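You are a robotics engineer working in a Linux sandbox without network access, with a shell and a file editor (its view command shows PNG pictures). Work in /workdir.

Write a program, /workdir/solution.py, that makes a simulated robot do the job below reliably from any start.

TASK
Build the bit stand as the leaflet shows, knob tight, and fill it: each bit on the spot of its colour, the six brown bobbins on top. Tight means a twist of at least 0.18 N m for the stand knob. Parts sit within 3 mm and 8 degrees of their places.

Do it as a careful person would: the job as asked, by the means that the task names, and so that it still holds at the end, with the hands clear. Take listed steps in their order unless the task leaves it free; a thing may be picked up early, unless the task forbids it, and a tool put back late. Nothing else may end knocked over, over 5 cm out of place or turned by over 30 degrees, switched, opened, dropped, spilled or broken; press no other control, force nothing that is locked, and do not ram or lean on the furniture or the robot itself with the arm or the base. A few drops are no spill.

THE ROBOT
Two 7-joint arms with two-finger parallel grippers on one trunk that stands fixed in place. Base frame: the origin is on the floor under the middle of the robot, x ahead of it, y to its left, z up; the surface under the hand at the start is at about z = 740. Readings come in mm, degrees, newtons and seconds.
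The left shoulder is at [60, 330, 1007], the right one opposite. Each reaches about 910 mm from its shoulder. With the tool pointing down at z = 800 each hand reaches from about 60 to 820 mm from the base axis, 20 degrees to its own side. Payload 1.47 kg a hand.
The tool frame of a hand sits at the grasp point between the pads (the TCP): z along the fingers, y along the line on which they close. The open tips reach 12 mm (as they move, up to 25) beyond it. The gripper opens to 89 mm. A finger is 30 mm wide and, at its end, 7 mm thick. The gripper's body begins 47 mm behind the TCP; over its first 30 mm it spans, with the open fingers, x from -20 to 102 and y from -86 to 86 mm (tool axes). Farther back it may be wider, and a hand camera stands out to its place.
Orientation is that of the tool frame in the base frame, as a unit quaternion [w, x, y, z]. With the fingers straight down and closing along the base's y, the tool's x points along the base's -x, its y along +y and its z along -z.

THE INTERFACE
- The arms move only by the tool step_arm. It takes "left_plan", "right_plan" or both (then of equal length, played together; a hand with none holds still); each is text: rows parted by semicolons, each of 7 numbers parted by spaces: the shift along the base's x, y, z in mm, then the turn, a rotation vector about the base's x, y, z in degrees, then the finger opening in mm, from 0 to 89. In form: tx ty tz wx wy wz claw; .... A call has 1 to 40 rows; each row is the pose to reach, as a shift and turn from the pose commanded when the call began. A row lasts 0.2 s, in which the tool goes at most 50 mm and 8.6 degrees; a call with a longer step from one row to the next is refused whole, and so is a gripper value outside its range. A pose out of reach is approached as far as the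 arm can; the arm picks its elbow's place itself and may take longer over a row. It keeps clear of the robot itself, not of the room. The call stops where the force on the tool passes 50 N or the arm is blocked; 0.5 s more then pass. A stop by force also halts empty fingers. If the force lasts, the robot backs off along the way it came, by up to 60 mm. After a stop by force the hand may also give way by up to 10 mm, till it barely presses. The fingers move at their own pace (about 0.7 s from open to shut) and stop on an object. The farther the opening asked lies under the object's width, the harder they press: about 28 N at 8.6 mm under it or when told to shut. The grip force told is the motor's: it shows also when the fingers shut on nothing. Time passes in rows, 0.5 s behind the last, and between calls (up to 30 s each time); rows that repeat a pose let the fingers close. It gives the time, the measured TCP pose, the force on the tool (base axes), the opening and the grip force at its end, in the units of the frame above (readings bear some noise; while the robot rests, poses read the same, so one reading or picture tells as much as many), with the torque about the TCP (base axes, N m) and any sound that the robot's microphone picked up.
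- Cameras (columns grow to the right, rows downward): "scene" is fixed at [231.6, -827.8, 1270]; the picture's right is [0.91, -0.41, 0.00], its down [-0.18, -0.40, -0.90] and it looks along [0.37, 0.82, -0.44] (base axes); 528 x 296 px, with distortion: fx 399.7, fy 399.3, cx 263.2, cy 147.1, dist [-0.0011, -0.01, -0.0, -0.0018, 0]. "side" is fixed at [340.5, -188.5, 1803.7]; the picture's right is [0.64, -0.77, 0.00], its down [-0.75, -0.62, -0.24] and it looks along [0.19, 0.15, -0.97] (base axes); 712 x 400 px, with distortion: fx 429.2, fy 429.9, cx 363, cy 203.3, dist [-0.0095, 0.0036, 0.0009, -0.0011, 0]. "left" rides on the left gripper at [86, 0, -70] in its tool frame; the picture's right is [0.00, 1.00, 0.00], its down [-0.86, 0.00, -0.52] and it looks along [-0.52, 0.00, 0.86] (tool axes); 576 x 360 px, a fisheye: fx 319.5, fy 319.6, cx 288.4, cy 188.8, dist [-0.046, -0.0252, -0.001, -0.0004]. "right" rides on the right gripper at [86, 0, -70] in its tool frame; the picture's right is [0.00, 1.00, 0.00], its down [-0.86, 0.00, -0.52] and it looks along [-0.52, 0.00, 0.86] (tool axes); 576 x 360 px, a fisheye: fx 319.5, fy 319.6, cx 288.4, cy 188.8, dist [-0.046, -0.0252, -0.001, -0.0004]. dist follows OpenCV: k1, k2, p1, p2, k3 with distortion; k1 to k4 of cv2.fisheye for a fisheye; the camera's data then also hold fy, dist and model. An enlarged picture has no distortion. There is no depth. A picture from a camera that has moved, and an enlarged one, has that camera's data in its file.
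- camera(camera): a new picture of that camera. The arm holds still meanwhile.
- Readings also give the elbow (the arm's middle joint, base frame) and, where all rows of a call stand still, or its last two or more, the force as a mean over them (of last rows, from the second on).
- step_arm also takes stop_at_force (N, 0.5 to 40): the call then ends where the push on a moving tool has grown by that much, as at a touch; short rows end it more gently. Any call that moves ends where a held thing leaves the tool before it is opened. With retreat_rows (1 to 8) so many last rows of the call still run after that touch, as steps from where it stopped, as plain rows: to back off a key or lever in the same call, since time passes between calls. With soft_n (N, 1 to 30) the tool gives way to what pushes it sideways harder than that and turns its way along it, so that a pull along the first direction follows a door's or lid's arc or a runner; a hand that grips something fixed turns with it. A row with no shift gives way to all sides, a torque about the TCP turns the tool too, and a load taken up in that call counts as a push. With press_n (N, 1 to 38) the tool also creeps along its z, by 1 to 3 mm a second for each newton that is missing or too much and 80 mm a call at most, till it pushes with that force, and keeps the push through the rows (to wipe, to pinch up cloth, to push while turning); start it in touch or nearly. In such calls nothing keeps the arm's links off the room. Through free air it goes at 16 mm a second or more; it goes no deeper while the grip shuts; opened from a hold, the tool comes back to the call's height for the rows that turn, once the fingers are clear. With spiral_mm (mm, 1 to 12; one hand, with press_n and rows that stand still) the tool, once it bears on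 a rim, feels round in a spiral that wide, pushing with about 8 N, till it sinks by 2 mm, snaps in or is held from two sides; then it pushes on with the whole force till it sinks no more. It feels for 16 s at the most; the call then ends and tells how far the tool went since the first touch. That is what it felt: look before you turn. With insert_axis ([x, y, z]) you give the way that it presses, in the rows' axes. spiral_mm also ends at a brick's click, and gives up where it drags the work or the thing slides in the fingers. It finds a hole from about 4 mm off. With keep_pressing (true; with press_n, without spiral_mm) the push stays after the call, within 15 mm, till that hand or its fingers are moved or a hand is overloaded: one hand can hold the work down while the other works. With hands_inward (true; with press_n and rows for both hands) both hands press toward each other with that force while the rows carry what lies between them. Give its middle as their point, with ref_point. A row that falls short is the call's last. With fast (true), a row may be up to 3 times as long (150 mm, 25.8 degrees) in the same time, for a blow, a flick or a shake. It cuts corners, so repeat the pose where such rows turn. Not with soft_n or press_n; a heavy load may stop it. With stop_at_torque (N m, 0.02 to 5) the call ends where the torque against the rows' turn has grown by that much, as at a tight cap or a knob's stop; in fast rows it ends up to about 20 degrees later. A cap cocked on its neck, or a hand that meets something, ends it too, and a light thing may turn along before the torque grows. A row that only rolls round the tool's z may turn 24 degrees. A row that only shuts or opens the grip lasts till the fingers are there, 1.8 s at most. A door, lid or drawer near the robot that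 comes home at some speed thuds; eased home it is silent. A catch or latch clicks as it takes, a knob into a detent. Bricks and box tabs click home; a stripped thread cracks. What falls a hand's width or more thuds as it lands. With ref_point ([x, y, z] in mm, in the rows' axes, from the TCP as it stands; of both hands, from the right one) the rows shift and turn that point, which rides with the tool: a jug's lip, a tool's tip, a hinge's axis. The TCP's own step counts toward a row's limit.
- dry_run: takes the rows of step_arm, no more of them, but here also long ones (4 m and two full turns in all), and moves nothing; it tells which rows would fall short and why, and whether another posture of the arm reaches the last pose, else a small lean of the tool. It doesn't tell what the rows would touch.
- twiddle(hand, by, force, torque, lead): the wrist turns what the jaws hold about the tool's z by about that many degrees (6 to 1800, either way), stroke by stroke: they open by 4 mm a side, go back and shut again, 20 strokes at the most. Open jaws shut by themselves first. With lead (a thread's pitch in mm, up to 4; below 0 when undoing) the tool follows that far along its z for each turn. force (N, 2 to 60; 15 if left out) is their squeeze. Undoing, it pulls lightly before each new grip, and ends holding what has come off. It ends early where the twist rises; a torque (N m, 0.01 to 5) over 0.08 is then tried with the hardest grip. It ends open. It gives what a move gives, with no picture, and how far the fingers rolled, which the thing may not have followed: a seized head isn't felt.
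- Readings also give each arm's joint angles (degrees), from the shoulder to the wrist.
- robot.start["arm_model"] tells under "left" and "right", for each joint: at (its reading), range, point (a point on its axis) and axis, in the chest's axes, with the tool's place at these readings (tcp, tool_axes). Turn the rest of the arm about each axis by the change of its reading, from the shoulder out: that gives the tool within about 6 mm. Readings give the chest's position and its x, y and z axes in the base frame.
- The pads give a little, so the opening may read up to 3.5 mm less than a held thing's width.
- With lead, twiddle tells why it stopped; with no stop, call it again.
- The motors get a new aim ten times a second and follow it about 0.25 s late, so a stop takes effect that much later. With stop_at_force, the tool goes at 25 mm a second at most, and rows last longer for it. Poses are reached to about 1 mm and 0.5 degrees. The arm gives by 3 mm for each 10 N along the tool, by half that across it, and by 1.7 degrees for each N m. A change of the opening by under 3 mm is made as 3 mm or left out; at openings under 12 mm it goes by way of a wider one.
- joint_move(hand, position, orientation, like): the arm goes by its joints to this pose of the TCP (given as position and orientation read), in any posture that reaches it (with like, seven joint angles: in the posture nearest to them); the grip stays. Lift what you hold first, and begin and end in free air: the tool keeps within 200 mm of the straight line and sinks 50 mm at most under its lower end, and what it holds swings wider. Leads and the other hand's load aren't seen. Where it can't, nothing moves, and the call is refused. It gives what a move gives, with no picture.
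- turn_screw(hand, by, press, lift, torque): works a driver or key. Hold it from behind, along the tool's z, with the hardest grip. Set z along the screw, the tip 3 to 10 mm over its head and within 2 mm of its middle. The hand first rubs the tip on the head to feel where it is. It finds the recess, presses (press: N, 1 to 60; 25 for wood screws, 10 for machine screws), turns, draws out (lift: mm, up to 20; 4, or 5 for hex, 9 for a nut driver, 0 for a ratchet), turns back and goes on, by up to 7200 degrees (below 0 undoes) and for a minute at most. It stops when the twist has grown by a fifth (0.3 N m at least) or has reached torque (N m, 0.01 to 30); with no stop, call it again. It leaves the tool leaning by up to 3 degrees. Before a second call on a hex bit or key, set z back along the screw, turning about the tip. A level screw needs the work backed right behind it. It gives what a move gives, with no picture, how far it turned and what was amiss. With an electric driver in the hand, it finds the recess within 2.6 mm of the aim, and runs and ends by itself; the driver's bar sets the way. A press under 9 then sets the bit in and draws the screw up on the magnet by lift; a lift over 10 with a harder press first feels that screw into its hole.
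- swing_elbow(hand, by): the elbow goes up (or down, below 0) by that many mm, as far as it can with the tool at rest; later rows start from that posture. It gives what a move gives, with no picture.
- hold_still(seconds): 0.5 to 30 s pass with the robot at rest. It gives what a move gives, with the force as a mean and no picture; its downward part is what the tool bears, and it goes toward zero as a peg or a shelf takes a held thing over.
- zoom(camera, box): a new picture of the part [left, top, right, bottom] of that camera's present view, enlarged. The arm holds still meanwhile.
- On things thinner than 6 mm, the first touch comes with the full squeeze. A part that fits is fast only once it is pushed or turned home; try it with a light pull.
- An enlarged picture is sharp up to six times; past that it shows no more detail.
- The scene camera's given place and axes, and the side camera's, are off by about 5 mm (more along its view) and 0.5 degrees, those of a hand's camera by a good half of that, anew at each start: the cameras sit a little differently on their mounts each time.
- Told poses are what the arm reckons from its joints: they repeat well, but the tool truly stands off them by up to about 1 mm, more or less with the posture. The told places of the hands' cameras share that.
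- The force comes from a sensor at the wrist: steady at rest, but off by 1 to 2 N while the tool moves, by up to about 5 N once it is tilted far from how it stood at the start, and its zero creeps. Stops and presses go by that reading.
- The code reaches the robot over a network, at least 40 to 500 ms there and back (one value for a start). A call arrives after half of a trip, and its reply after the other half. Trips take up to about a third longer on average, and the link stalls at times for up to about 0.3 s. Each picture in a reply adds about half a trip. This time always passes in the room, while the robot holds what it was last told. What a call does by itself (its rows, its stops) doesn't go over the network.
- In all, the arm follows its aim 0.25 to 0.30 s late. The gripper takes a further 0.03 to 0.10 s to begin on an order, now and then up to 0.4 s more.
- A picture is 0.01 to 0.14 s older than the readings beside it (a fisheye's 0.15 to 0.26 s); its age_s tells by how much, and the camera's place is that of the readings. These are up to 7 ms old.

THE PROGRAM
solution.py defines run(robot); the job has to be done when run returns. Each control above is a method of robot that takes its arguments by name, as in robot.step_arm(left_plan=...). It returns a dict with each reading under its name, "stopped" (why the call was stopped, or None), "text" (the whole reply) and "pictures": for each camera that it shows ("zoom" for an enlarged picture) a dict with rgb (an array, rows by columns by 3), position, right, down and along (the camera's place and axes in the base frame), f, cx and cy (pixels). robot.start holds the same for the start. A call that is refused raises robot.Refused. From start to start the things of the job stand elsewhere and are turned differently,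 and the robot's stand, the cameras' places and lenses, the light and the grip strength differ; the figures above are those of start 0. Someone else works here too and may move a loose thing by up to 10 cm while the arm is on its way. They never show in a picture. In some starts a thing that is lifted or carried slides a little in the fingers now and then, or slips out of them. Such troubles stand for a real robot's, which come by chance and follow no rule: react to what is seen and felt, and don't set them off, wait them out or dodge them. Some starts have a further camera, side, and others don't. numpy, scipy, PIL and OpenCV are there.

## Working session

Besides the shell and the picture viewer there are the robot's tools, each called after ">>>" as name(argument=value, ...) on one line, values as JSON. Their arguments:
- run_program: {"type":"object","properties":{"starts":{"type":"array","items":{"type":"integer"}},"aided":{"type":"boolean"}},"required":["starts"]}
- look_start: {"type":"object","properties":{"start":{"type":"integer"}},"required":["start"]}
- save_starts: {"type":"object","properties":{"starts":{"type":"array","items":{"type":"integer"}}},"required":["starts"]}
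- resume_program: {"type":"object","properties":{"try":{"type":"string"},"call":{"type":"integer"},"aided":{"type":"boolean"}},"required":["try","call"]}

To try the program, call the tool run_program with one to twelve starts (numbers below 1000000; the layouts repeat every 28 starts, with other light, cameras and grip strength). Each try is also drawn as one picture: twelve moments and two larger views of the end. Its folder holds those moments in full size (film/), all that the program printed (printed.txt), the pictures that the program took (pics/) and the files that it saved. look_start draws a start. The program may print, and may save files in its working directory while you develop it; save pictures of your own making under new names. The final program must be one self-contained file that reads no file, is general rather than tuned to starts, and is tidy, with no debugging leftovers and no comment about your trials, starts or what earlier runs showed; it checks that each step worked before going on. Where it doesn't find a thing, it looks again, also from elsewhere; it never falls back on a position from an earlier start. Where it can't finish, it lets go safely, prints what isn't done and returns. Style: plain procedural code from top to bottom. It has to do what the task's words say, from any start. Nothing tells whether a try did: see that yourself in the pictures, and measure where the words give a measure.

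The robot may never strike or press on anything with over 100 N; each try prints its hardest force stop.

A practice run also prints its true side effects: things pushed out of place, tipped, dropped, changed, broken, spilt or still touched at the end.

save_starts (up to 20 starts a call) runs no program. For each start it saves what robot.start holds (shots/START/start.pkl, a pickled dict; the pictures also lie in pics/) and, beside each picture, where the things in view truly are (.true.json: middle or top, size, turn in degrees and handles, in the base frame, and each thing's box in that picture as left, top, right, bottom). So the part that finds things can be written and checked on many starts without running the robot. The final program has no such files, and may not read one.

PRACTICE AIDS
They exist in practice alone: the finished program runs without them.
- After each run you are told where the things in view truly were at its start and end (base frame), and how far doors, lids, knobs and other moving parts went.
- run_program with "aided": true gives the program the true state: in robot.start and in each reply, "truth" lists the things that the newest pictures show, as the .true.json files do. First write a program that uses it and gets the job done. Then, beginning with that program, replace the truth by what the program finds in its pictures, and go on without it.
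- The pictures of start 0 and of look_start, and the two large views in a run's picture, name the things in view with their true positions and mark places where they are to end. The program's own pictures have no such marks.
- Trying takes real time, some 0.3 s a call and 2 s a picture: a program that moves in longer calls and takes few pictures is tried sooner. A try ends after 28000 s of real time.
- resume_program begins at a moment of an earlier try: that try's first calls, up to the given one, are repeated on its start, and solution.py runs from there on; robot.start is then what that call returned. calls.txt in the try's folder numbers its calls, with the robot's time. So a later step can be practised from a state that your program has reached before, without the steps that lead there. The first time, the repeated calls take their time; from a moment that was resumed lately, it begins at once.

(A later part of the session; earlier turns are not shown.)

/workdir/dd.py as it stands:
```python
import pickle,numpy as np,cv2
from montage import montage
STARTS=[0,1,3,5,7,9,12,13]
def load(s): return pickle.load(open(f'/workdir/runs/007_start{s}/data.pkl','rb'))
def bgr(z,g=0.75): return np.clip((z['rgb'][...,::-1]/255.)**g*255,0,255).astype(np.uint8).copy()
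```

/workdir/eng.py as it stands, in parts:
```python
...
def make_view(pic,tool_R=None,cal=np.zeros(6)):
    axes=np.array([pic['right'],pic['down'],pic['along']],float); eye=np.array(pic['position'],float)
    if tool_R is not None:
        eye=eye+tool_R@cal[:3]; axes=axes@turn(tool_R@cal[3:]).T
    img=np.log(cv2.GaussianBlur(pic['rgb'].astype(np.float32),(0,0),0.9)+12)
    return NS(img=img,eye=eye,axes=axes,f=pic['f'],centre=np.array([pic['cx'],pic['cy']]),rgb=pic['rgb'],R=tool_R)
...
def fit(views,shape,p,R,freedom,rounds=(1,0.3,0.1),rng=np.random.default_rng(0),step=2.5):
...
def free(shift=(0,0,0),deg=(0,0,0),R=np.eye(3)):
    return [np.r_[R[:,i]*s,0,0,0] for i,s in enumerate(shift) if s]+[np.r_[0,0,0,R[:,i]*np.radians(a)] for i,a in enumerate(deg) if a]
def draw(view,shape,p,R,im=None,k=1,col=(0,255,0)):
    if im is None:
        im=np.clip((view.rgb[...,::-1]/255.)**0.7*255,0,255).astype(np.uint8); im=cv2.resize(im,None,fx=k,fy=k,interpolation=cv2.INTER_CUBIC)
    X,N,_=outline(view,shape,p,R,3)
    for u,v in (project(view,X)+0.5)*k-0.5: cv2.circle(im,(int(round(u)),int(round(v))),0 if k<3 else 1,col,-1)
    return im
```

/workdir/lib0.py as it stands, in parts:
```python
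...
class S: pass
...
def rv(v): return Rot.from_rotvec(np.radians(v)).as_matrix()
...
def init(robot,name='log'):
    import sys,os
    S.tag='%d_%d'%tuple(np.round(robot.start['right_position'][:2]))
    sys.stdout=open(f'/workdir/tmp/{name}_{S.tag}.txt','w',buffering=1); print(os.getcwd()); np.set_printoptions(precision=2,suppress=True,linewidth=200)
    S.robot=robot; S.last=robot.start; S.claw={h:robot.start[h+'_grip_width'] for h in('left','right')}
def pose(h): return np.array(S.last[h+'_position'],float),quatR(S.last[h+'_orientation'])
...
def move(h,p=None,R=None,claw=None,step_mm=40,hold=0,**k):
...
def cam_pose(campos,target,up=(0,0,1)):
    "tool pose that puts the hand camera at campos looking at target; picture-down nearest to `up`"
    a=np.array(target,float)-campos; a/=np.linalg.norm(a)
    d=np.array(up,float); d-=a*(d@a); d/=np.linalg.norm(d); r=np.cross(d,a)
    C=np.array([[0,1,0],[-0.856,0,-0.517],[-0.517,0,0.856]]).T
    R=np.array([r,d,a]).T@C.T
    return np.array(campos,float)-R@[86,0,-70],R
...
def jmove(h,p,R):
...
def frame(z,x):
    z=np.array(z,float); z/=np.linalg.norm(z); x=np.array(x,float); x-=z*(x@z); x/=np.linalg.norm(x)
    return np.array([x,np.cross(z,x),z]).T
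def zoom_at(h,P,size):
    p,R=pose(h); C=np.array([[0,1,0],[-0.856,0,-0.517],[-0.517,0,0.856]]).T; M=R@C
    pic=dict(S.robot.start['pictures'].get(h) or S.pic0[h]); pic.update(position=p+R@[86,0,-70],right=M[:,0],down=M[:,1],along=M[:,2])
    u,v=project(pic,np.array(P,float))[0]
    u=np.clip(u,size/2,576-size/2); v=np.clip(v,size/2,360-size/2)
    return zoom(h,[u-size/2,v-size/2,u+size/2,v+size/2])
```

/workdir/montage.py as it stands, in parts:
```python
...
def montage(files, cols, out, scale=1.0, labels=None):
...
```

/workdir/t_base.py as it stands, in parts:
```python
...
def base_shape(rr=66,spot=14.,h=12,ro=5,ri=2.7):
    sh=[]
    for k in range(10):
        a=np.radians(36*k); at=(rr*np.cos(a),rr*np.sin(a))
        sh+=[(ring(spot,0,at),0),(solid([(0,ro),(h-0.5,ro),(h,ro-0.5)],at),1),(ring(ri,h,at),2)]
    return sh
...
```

View /workdir/tmp/m.png

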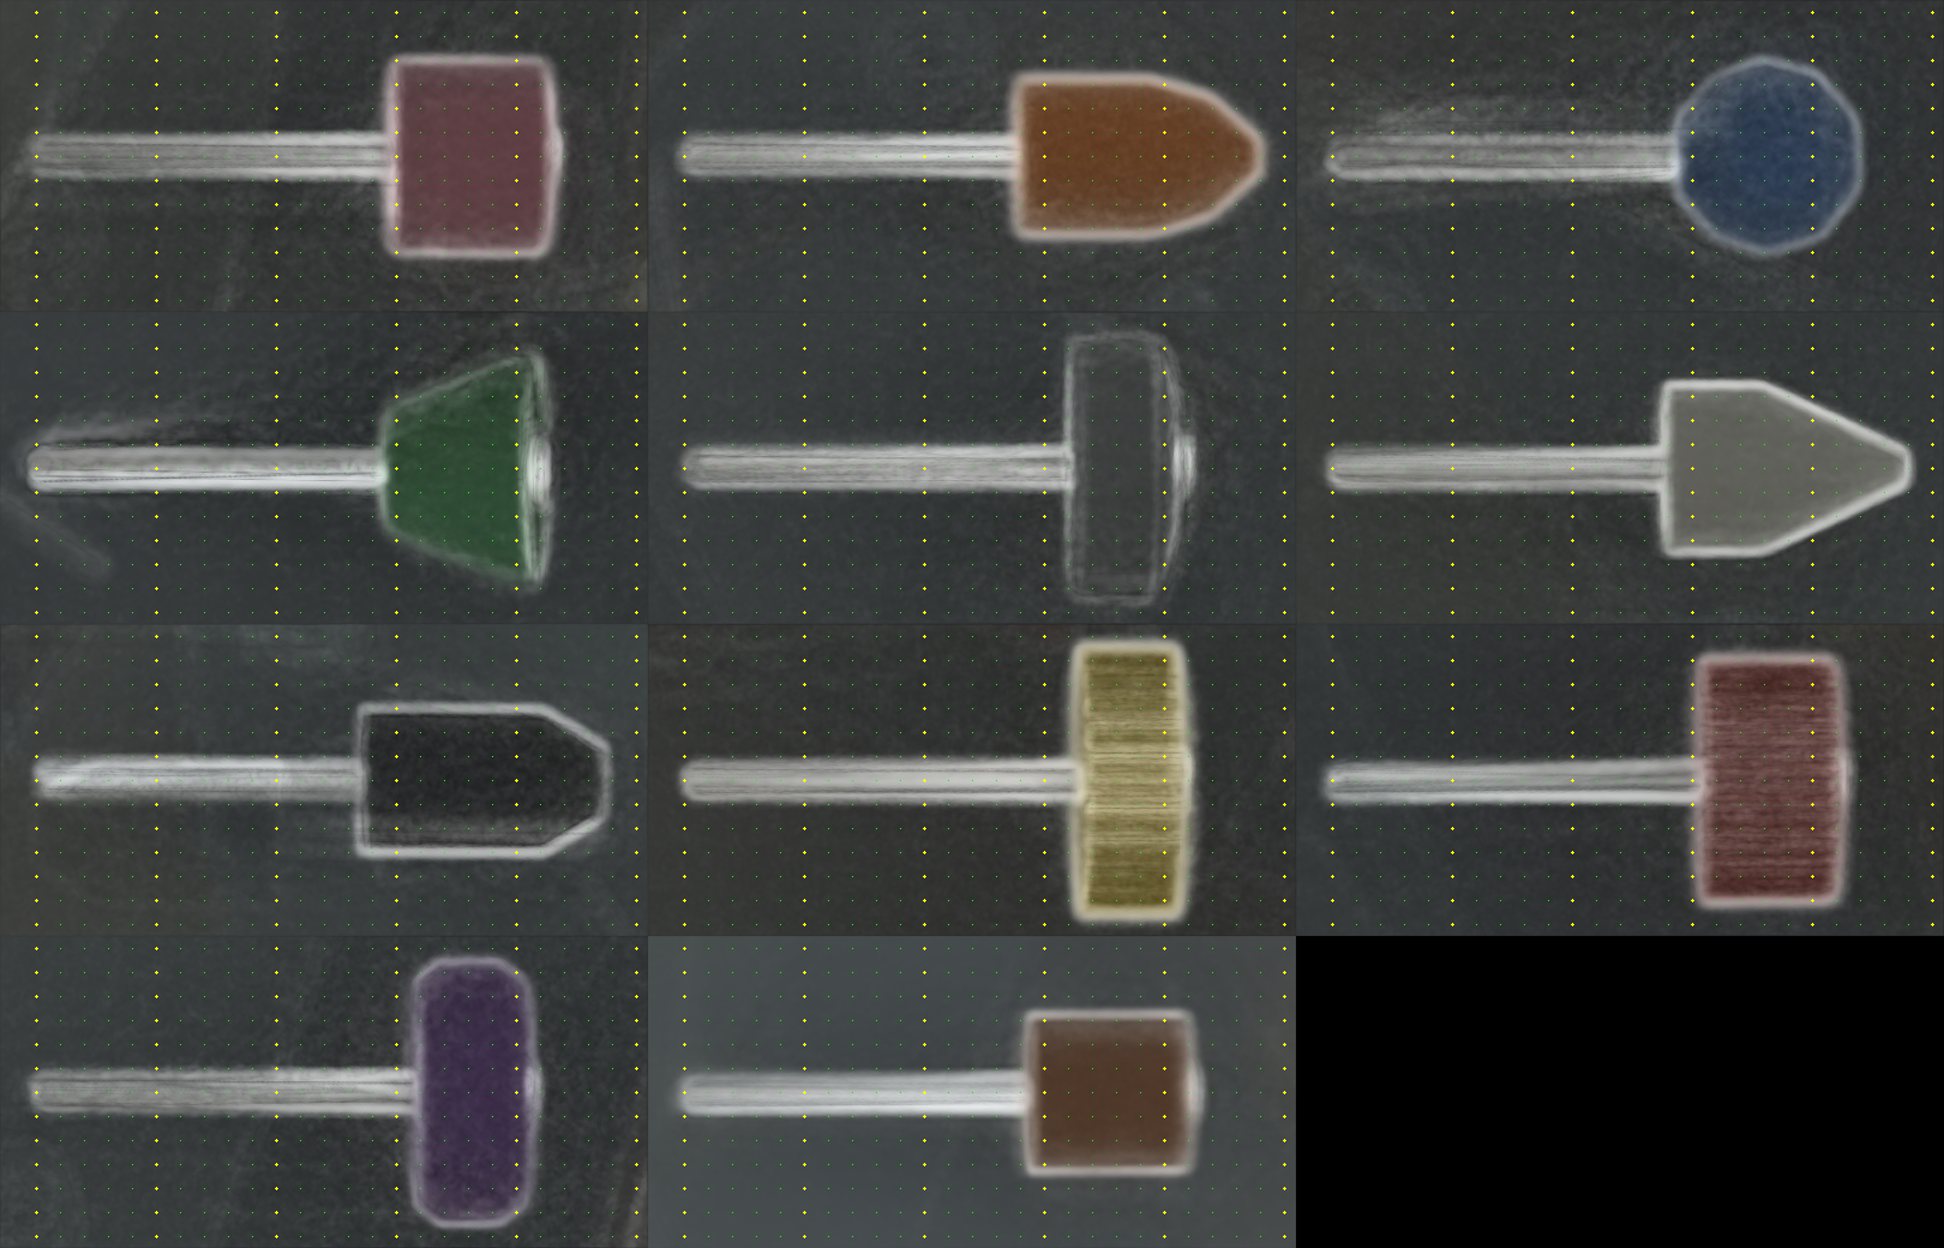

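```bash
cd /workdir; cat > solution.py <<'E'
import sys; sys.path.insert(0,'/workdir')
from lib0 import *
import pickle,os
def run(robot):
    init(robot); out=[]; fing=[]
    base=np.array([t for t in robot.start['truth'] if 'base' in t['name']][0]['centre']); base[2]=770
    jmove('right',*cam_pose(np.array([420,-520,1120.]),[420,-520,750],up=(-1,0,0)))
    h='left'
    def shot(tag,size=220):
        z=zoom_at(h,base,size); z['pose']=pose(h); z['tag']=tag; z['J']=S.last[h+'_joint angles']; out.append(z)
    up=np.array([60,330,0])-base*[1,1,0]
    p,R=cam_pose(base+[0,0,280],base,up=up)
    jmove(h,p,R); shot('jm'); robot.hold_still(seconds=1); shot('held')
    for d in ([50,0,0],[0,0,0],[-50,0,0],[0,0,0],[0,50,0],[0,0,0],[0,-50,0],[0,0,0]):
        move(h,p+d,R); shot(f'step{d}')
        if any(d): robot.hold_still(seconds=0.6); shot('held')
    for d in ([50,0,0],[-50,0,0],[0,50,0],[0,-50,0]):
        jmove(h,*cam_pose(base+[0,0,280]+d,base,up=up)); shot(f'jm{d}'); robot.hold_still(seconds=0.6); shot('held')
    z=np.array(-up)/np.linalg.norm(up)*0.4+[0,0,-1]; R=frame(z,[0,0,1]); p=base-R[:,2]*220
    for a in (0,110,-110):
        if a==0: jmove(h,p,R)
        else: move(h,p,R); move(h,p,R@rv([0,0,a]),hold=1)
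        shot(f'roll{a}',190)
    jmove(h,*cam_pose(np.array([430,150,960.]),[430,150,750],up=(-1,0,0)))
    for w in (89,50,24):
        move(h,claw=w,hold=4)
        for P,size in (([0,0,10],330 if w>60 else 220 if w>30 else 150),([0,w/2+5,10],110)):
            p,R=pose(h); z=zoom_at(h,p+R@P,size); z['pose']=pose(h); z['w']=S.last[h+'_grip_width']; fing.append(z)
    pickle.dump((out,fing,base),open('data.pkl','wb'))
E
cat > t_kin.py <<'E'
from t_base import *
import sys
out,fing,base=pickle.load(open(sys.argv[1]+'/data.pkl','rb'))
sh=base_shape()
for z in out:
    v=make_view(z); p,R,sc=fit([v],sh,base,np.eye(3),free((4,4,4),(0.5,0.5,1)))
    print(z['tag'].ljust(18),p-base,np.degrees(Rotation.from_matrix(R).as_rotvec()),'%.2f'%sc,z['age_s'],z['J'])
E
```

```text
(no output)
```

>>> run_program(starts=[0], aided=true)

```text
start 0: the program ran to its end; ended at 60 s after 63 calls; force stops 0; side effects: none; picture: runs/008_start0/film.png
truly, at the start (base frame, mm): bit stand base middle [615.0, -40.0, 809.0], turned -90.0 degrees; barrel stone middle [554.0, 76.0, 757.0], turned 167.0 degrees; bullet stone middle [590.0, 103.0, 759.0], turned -130.0 degrees; ball stone middle [751.0, 193.0, 754.0], turned -73.0 degrees; cup stone middle [734.0, -34.0, 755.0], turned -76.0 degrees; saucer stone middle [683.0, 159.0, 760.0], turned -172.0 degrees; felt cone middle [725.0, 283.0, 756.0], turned 85.0 degrees; rubber point middle [758.0, 103.0, 755.0], turned -151.0 degrees; bristle wheel middle [624.0, 259.0, 763.0], turned -147.0 degrees; flap wheel middle [578.0, 304.0, 758.0], turned 150.0 degrees; buffing wheel middle [720.0, 142.0, 760.0], turned 78.0 degrees; turned spacer middle [534.0, -290.0, 764.0], turned -26.0 degrees; upper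 tier middle [493.0, -209.0, 778.0], turned 89.0 degrees; sanding bobbin middle [621.0, 104.0, 759.0], turned 147.0 degrees; sanding bobbin middle [589.0, -175.0, 755.0], turned 33.0 degrees; sanding bobbin middle [686.0, -279.0, 755.0], turned 21.0 degrees
truly, at the end (base frame, mm): bit stand base middle [615.0, -40.0, 809.0], turned -90.0 degrees; barrel stone middle [554.0, 76.0, 757.0], turned 167.0 degrees; bullet stone middle [590.0, 103.0, 759.0], turned -130.0 degrees; ball stone middle [751.0, 193.0, 754.0], turned -73.0 degrees; cup stone middle [734.0, -34.0, 755.0], turned -76.0 degrees; saucer stone middle [683.0, 159.0, 760.0], turned -172.0 degrees; felt cone middle [725.0, 283.0, 756.0], turned 85.0 degrees; rubber point middle [758.0, 103.0, 755.0], turned -151.0 degrees; bristle wheel middle [624.0, 259.0, 763.0], turned -147.0 degrees; flap wheel middle [578.0, 304.0, 758.0], turned 150.0 degrees; buffing wheel middle [720.0, 142.0, 760.0], turned 78.0 degrees; turned spacer middle [534.0, -290.0, 764.0], turned -26.0 degrees; upper tier middle [493.0, -209.0, 778.0], turned 89.0 degrees; sanding bobbin middle [621.0, 104.0, 759.0], turned 147.0 degrees; sanding bobbin middle [589.0, -175.0, 755.0], turned 33.0 degrees; sanding bobbin middle [686.0, -279.0, 755.0], turned 21.0 degrees
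```

```bash
cd /workdir; python3 t_kin.py runs/008_start0
```

```text
jm                 [-1.17  1.23 -4.03] [-0.49  0.09  0.01] 0.82 0.188 [33.5, 14.6, 0.2, 115.1, -0.5, 19.4, 0.5]
held               [-1.13  1.25 -4.29] [-0.42  0.25  0.04] 0.82 0.193 [33.5, 14.6, 0.2, 115.1, -0.5, 19.4, 0.5]
step[50, 0, 0]     [-1.17  0.91 -4.17] [-0.3  -0.01  0.07] 0.81 0.17 [30.1, 21.9, 1.2, 104.8, 1.9, 22.1, -4.1]
held               [-1.01  1.14 -4.14] [-0.32  0.    0.06] 0.82 0.165 [30.1, 21.9, 1.2, 104.8, 1.9, 22.1, -4.1]
step[0, 0, 0]      [-1.97  0.61 -4.53] [-0.49  0.13 -0.02] 0.82 0.182 [33.1, 14.4, 0.6, 115.6, -0.4, 18.7, 0.0]
step[-50, 0, 0]    [-1.63  1.28 -4.23] [-0.29  0.57 -0.04] 0.82 0.19 [36.1, 7.5, 0.2, 124.9, -3.6, 16.2, 5.8]
held               [-1.75  1.47 -4.59] [-0.27  0.46  0.01] 0.82 0.161 [36.1, 7.5, 0.2, 124.9, -3.6, 16.2, 5.8]
step[0, 0, 0]      [-1.03  1.82 -4.29] [-0.43  0.09  0.09] 0.82 0.189 [33.1, 14.7, 0.6, 114.8, -0.9, 19.8, 1.0]
step[0, 50, 0]     [-0.71  1.68 -4.77] [-0.21  0.15  0.09] 0.82 0.173 [26.7, 9.9, 3.1, 121.6, 6.5, 17.3, -9.9]
held               [-1.14  1.27 -4.78] [-0.29  0.18  0.  ] 0.82 0.174 [26.7, 9.9, 3.1, 121.6, 6.5, 17.3, -9.9]
step[0, 0, 0]      [-1.65  0.35 -4.05] [-0.55  0.19 -0.02] 0.82 0.182 [32.5, 14.7, 1.1, 114.9, -1.2, 19.6, 0.8]
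step[0, -50, 0]    [-1.61  0.71 -4.6 ] [-0.44  0.52  0.03] 0.81 0.17 [37.7, 19.4, -0.2, 108.2, -5.7, 21.1, 8.4]
held               [-1.09  1.01 -4.11] [-0.4   0.49  0.09] 0.81 0.184 [37.7, 19.4, -0.2, 108.2, -5.7, 21.1, 8.4]
step[0, 0, 0]      [-1.32  1.32 -4.27] [-0.35  0.42  0.13] 0.81 0.185 [31.3, 14.6, 2.5, 115.2, -0.1, 19.2, -0.2]
jm[50, 0, 0]       [-1.49  1.61 -3.96] [-0.28 -0.11  0.07] 0.82 0.19 [25.9, 22.1, 5.5, 98.5, 7.5, 37.3, -6.9]
held               [-2.1   1.38 -4.1 ] [-0.26 -0.01  0.01] 0.82 0.184 [25.9, 22.1, 5.5, 98.5, 7.5, 37.3, -6.9]
jm[-50, 0, 0]      [-0.99  1.1  -4.89] [-0.11  0.49 -0.35] 0.82 0.175 [45.7, 10.1, -13.2, 126.7, -29.9, 4.2, 27.0]
held               [-0.44  1.23 -4.26] [-0.34  0.39  0.03] 0.81 0.19 [45.7, 10.1, -13.2, 126.7, -29.9, 4.2, 27.0]
jm[0, 50, 0]       [-1.19  0.81 -4.98] [-0.24  0.27 -0.01] 0.82 0.182 [16.9, 11.7, 15.5, 122.4, 27.4, 10.8, -25.1]
held               [-1.31  0.51 -4.72] [-0.22  0.17  0.  ] 0.82 0.163 [16.9, 11.7, 15.5, 122.4, 27.4, 10.8, -25.1]
jm[0, -50, 0]      [-1.26  1.8  -3.72] [-0.57  0.36  0.07] 0.81 0.181 [40.7, 19.6, -3.2, 103.7, -15.3, 32.5, 13.5]
held               [-1.03  2.18 -3.66] [-0.55  0.43  0.13] 0.81 0.175 [40.7, 19.6, -3.2, 103.7, -15.3, 32.5, 13.5]
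roll0              [-1.67  2.17 -4.02] [0.14 0.75 0.06] 0.82 0.18 [33.1, 7.6, 0.6, 114.5, -0.1, 36.0, -0.2]
roll110            [ 4.33  0.26 -1.66] [-0.07  0.08  0.08] 0.78 0.177 [23.6, 7.8, 10.5, 114.2, -2.4, 36.3, -108.4]
roll-110           [-1.99 -5.31 -2.82] [-0.23  0.11 -0.08] 0.80 0.186 [38.1, 7.6, -4.6, 114.4, 1.2, 36.1, 108.9]
```

```bash
cd /workdir; python3 - <<'E'
from t_base import *
np.set_printoptions(precision=4)
out,fing,base=pickle.load(open('runs/008_start0/data.pkl','rb'))
for z in out[:8]: print(z['tag'],z['position'],z['along'],z['pose'][0])
ims=[]
def rbox(x,y0,y1,z0,z1,r):
    a=np.radians([0,30,60,90]); xs=np.r_[x,x-r+r*np.cos(a)]; zs=np.r_[z0,z1-r+r*np.sin(a)]
    return np.array([[s*u,y,w] for u,w in zip(xs,zs) for s in(-1,1) for y in (y0,y1)])
def fingers(w):
    dz=np.sqrt(55**2-(w/2-9)**2)-55+0.1; sh=[]
    for s in (-1,1):
        sh+=[(rbox(16,s*(w/2+2),s*(w/2+7),-15.5+dz,25+dz,4),1),(rbox(15,s*w/2,s*(w/2+2),-13.5+dz,23.5+dz,3),1),(rbox(8,s*(w/2+7),s*(w/2+14),-15.5+dz,17+dz,6),1)]
    return sh
cal=pickle.load(open('tmp/cals.pkl','rb'))[0,'left']
for z in fing:
    v=make_view(z); p0,R0=z['pose']; sh=fingers(z['w'])
    p,R,sc=fit([v],sh,p0,R0,free((3,3,3),(.1,.1,.1)))
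    print(z['w'],sc,R0.T@(p0-p))
    v.rgb=np.clip(v.rgb*1.8,0,255); ims.append(draw(v,sh,p,R))
montage(ims,3,'tmp/m.png',1)
E
```

```text
jm [ 615.5  -40.5 1050.1] [-0.0015  0.0022 -1.    ] [584.  -19.4 945.6]
held [ 615.5  -40.5 1050.2] [-0.0013  0.0026 -1.    ] [584.  -19.4 945.6]
step[50, 0, 0] [ 664.9  -40.  1049.6] [ 0.004  0.001 -1.   ] [634.3 -19.1 945.4]
held [ 664.6  -39.9 1049.8] [ 0.0052  0.0006 -1.    ] [634.3 -19.1 945.4]
step[0, 0, 0] [ 613.9  -40.3 1050.2] [ 0.004   0.0002 -1.    ] [583.1 -19.  945.7]
step[-50, 0, 0] [ 565.1  -38.9 1049.7] [-0.0008 -0.0081 -1.    ] [533.8 -18.9 945.4]
held [ 565.3  -39.  1049.6] [-0.0015 -0.0079 -1.    ] [533.8 -18.9 945.4]
step[0, 0, 0] [ 616.3  -40.9 1049.8] [-0.0049  0.0038 -1.    ] [584.6 -19.5 945.5]
88.8 0.8028890490531921 [ 3.3775  0.9903 -4.1057]
88.8 0.890394926071167 [ 4.2648  0.3895 -5.1053]
49.9 0.7376067042350769 [ 3.4636  1.0018 -4.2112]
49.9 0.8403616547584534 [ 4.1373  0.6975 -5.021 ]
24.0 0.7319200038909912 [ 3.6361  0.9727 -4.4515]
24.0 0.830430269241333 [ 3.9773  0.8568 -4.9098]
```

View /workdir/tmp/m.png

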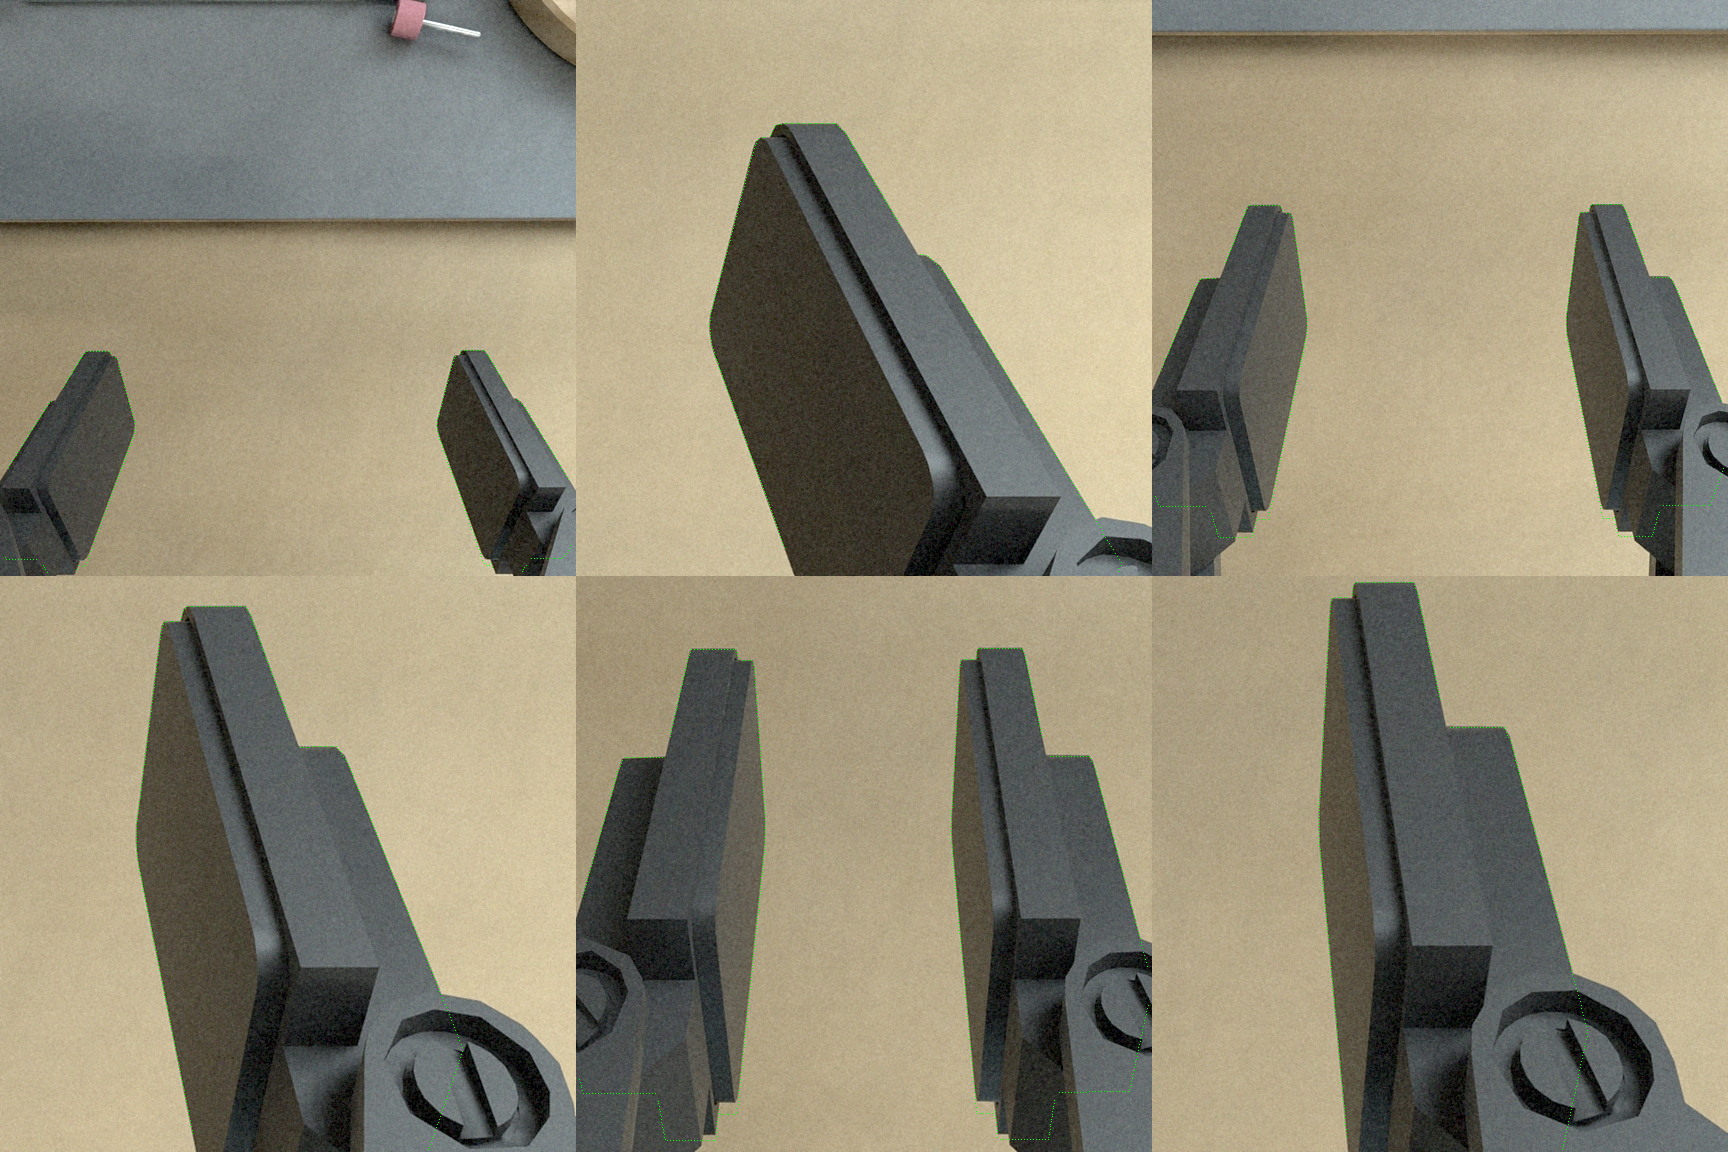

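```bash
cd /workdir && ls -la && cat kin.py && cat lib0.py
```

```text
total 80
drwxr-xr-x  8 agent agent 4096 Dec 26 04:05 .
drwxr-xr-x 22 root  root  4096 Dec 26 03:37 ..
drwxr-xr-x  2 agent agent 4096 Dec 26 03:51 __pycache__
-rw-r--r--  1 agent agent  266 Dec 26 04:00 dd.py
-rw-r--r--  1 agent agent 5865 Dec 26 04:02 eng.py
-rw-r--r--  1 agent agent 1474 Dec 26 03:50 kin.py
-rw-r--r--  1 agent agent 4678 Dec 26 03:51 lib0.py
-rw-r--r--  1 agent agent  786 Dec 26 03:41 montage.py
drwxr-xr-x  2 agent agent 4096 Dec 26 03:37 pics
drwxr-xr-x 18 agent agent 4096 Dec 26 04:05 runs
drwxr-xr-x 16 agent agent 4096 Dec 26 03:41 shots
-rw-r--r--  1 agent agent 1613 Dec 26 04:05 solution.py
drwxr-xr-x  3 agent agent 4096 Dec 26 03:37 start0
-rw-r--r--  1 agent agent 1882 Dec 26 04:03 t_base.py
-rw-r--r--  1 agent agent  317 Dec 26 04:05 t_kin.py
-rw-r--r--  1 agent agent 2611 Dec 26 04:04 t_prof.py
drwxr-xr-x  2 agent agent 4096 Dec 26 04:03 tmp
import numpy as np
from scipy.spatial.transform import Rotation as Rot
def axrot(a,t):
    K=np.array([[0,-a[2],a[1]],[a[2],0,-a[0]],[-a[1],a[0],0]])
    return np.eye(3)+np.sin(t)*K+(1-np.cos(t))*K@K
class Arm:
    def __init__(s,start,h):
        m=start['arm_model'][h]; c=np.array(start['chest position'])
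        s.at=np.array(m['at']); s.rng=np.array(m['range']); s.pt=np.array(m['point'])+c
        s.ax=np.array(m['axis']); s.ax/=np.linalg.norm(s.ax,axis=1)[:,None]; s.tcp=np.array(m['tcp'])+c; s.R=np.array(m['tool_axes']).T
    def fk(s,q):
        R=np.eye(3); t=np.zeros(3); P=[];A=[]
        for i in range(7):
            P.append(R@s.pt[i]+t); A.append(R@s.ax[i])
            Q=axrot(s.ax[i],np.radians(q[i]-s.at[i])); t=t+R@(s.pt[i]-Q@s.pt[i]); R=R@Q
        return R@s.tcp+t,R@s.R,np.array(P),np.array(A)
    def ik(s,p,R,q,rest=None,n=60,gain=0.15):
        q=np.array(q,float)
        for it in range(n):
            p0,R0,P,A=s.fk(q)
            e=np.r_[(p-p0)/300,Rot.from_matrix(R@R0.T).as_rotvec()]
            J=np.vstack([np.cross(A,p0-P).T/300,A.T])
            Ji=J.T@np.linalg.inv(J@J.T+1e-3*np.eye(6))
            dq=Ji@e
            if rest is not None and it<n-10:
                g=np.radians(np.nan_to_num(rest-q)); dq+=gain*(g-Ji@J@g)
            m=np.abs(dq).max()
            if m>0.3:dq*=0.3/m
            q=np.clip(q+np.degrees(dq),s.rng[:,0]+2,s.rng[:,1]-2)
        return q,np.linalg.norm(e[:3])*300,np.degrees(np.linalg.norm(e[3:]))
import time, numpy as np, cv2
from scipy.spatial.transform import Rotation as Rot
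class S: pass
def quatR(q): return Rot.from_quat([q[1],q[2],q[3],q[0]]).as_matrix()
def Rquat(R):
    q=Rot.from_matrix(R).as_quat(); return [float(q[3]),float(q[0]),float(q[1]),float(q[2])]
def rv(v): return Rot.from_rotvec(np.radians(v)).as_matrix()
DOWN=np.diag([-1.,1,-1])
def init(robot,name='log'):
    import sys,os
    S.tag='%d_%d'%tuple(np.round(robot.start['right_position'][:2]))
    sys.stdout=open(f'/workdir/tmp/{name}_{S.tag}.txt','w',buffering=1); print(os.getcwd()); np.set_printoptions(precision=2,suppress=True,linewidth=200)
    S.robot=robot; S.last=robot.start; S.claw={h:robot.start[h+'_grip_width'] for h in('left','right')}
def pose(h): return np.array(S.last[h+'_position'],float),quatR(S.last[h+'_orientation'])
def rows_to(h,p,R,claw,step=40,ang=8):
    p0,R0=pose(h); d=np.array(p,float)-p0; w=np.degrees(Rot.from_matrix(R@R0.T).as_rotvec())
    n=int(max(1,np.ceil(np.linalg.norm(d)/step),np.ceil(np.linalg.norm(w)/ang)))
    return [list(d*k/n)+list(w*k/n)+[claw] for k in range(1,n+1)]
def txt(rows): return '; '.join(' '.join(f'{v:.3f}' for v in r) for r in rows)
def step(h,rows,**k):
    t=time.time()
    S.last=S.robot.step_arm(**{h+'_plan':txt(rows)},**k)
    S.dt=time.time()-t
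    return S.last
def move(h,p=None,R=None,claw=None,step_mm=40,hold=0,**k):
    p0,R0=pose(h)
    if p is None:p=p0
    if R is None:R=R0
    if claw is not None:S.claw[h]=min(claw,89)
    rows=rows_to(h,p,R,min(S.claw[h],89),step_mm); rows+= [rows[-1]]*hold
    r=step(h,rows,**k); p1,R1=pose(h)
    print('move',h,len(rows),'rows err',(p1-p).round(1),np.degrees(Rot.from_matrix(R1@R.T).as_rotvec()).round(1),'stopped',r['stopped'],'w',r[h+'_grip_width'],'F',r[h+'_ft_force'],'J',r[h+'_joint angles'],'real %.1f'%S.dt,'t',r['t'],list(r['pictures']))
    return r
def cam_pose(campos,target,up=(0,0,1)):
    "tool pose that puts the hand camera at campos looking at target; picture-down nearest to `up`"
    a=np.array(target,float)-campos; a/=np.linalg.norm(a)
    d=np.array(up,float); d-=a*(d@a); d/=np.linalg.norm(d); r=np.cross(d,a)
    C=np.array([[0,1,0],[-0.856,0,-0.517],[-0.517,0,0.856]]).T
    R=np.array([r,d,a]).T@C.T
    return np.array(campos,float)-R@[86,0,-70],R
def project(pic,P):
    P=np.atleast_2d(P)-pic['position']; x,y,z=P@pic['right'],P@pic['down'],P@pic['along']
    a,b=x/z,y/z
    if pic.get('model')=='fisheye':
        r=np.hypot(x,y)+1e-9; th=np.arctan2(r,z); k=pic['dist']; td=th*(1+k[0]*th**2+k[1]*th**4+k[2]*th**6+k[3]*th**8); a,b=x/r*td,y/r*td
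    return np.stack([pic['f']*a+pic['cx'],pic.get('fy',pic['f'])*b+pic['cy']],-1)
def zoom(cam,box):
    t=time.time(); r=S.robot.zoom(camera=cam,box=[int(round(v)) for v in box]); z=r['pictures']['zoom']
    print('zoom',cam,np.round(box),r['text'][:100],z['f'],z['cx'],z['cy'],z['along'],z['rgb'].shape,'real %.1f'%(time.time()-t)); return z
def camera(cam):
    t=time.time(); r=S.robot.camera(camera=cam); print('camera real %.1f'%(time.time()-t)); return r['pictures'][cam]
from kin import Arm
def arm(h):
    if not hasattr(S,'arms'): S.arms={}
    if h not in S.arms: S.arms[h]=Arm(S.robot.start,h)
    return S.arms[h]
def best_q(h,p,R):
    A=arm(h); best=None; nan=np.nan
    for j5 in (0,-80,80):
      for j7 in (-120,0,120):
        q,ep,er=A.ik(np.array(p,float),R,[20,10,0,100,j5,70,j7],rest=np.array([nan,nan,0,nan,0,nan,nan]),n=40)
        c=ep*100+er*100+abs(q[2])+0.5*abs(q[4])+0.1*abs(q[6])
        if best is None or c<best[0]: best=(c,q,ep,er)
    return best[1:]
def jmove(h,p,R):
    q,ep,er=best_q(h,p,R); t=time.time(); t0=S.last['t']
    try:
        S.last=r=S.robot.joint_move(hand=h,position=[float(v) for v in p],orientation=Rquat(R),like=[float(v) for v in q])
    except S.robot.Refused as e:
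        print('refused',e,q.round(),ep,er); return
    p1,R1=pose(h)
    print('jmove',h,'like',q.round(),'%.1f %.1f'%(ep,er),'J',r[h+'_joint angles'],'err',(p1-p).round(1),np.degrees(Rot.from_matrix(R1@R.T).as_rotvec()).round(1),r['stopped'],'real %.1f sim %.1f'%(time.time()-t,r['t']-t0))
    return r
def frame(z,x):
    z=np.array(z,float); z/=np.linalg.norm(z); x=np.array(x,float); x-=z*(x@z); x/=np.linalg.norm(x)
    return np.array([x,np.cross(z,x),z]).T
def zoom_at(h,P,size):
    p,R=pose(h); C=np.array([[0,1,0],[-0.856,0,-0.517],[-0.517,0,0.856]]).T; M=R@C
    pic=dict(S.robot.start['pictures'].get(h) or S.pic0[h]); pic.update(position=p+R@[86,0,-70],right=M[:,0],down=M[:,1],along=M[:,2])
    u,v=project(pic,np.array(P,float))[0]
    u=np.clip(u,size/2,576-size/2); v=np.clip(v,size/2,360-size/2)
    return zoom(h,[u-size/2,v-size/2,u+size/2,v+size/2])
```

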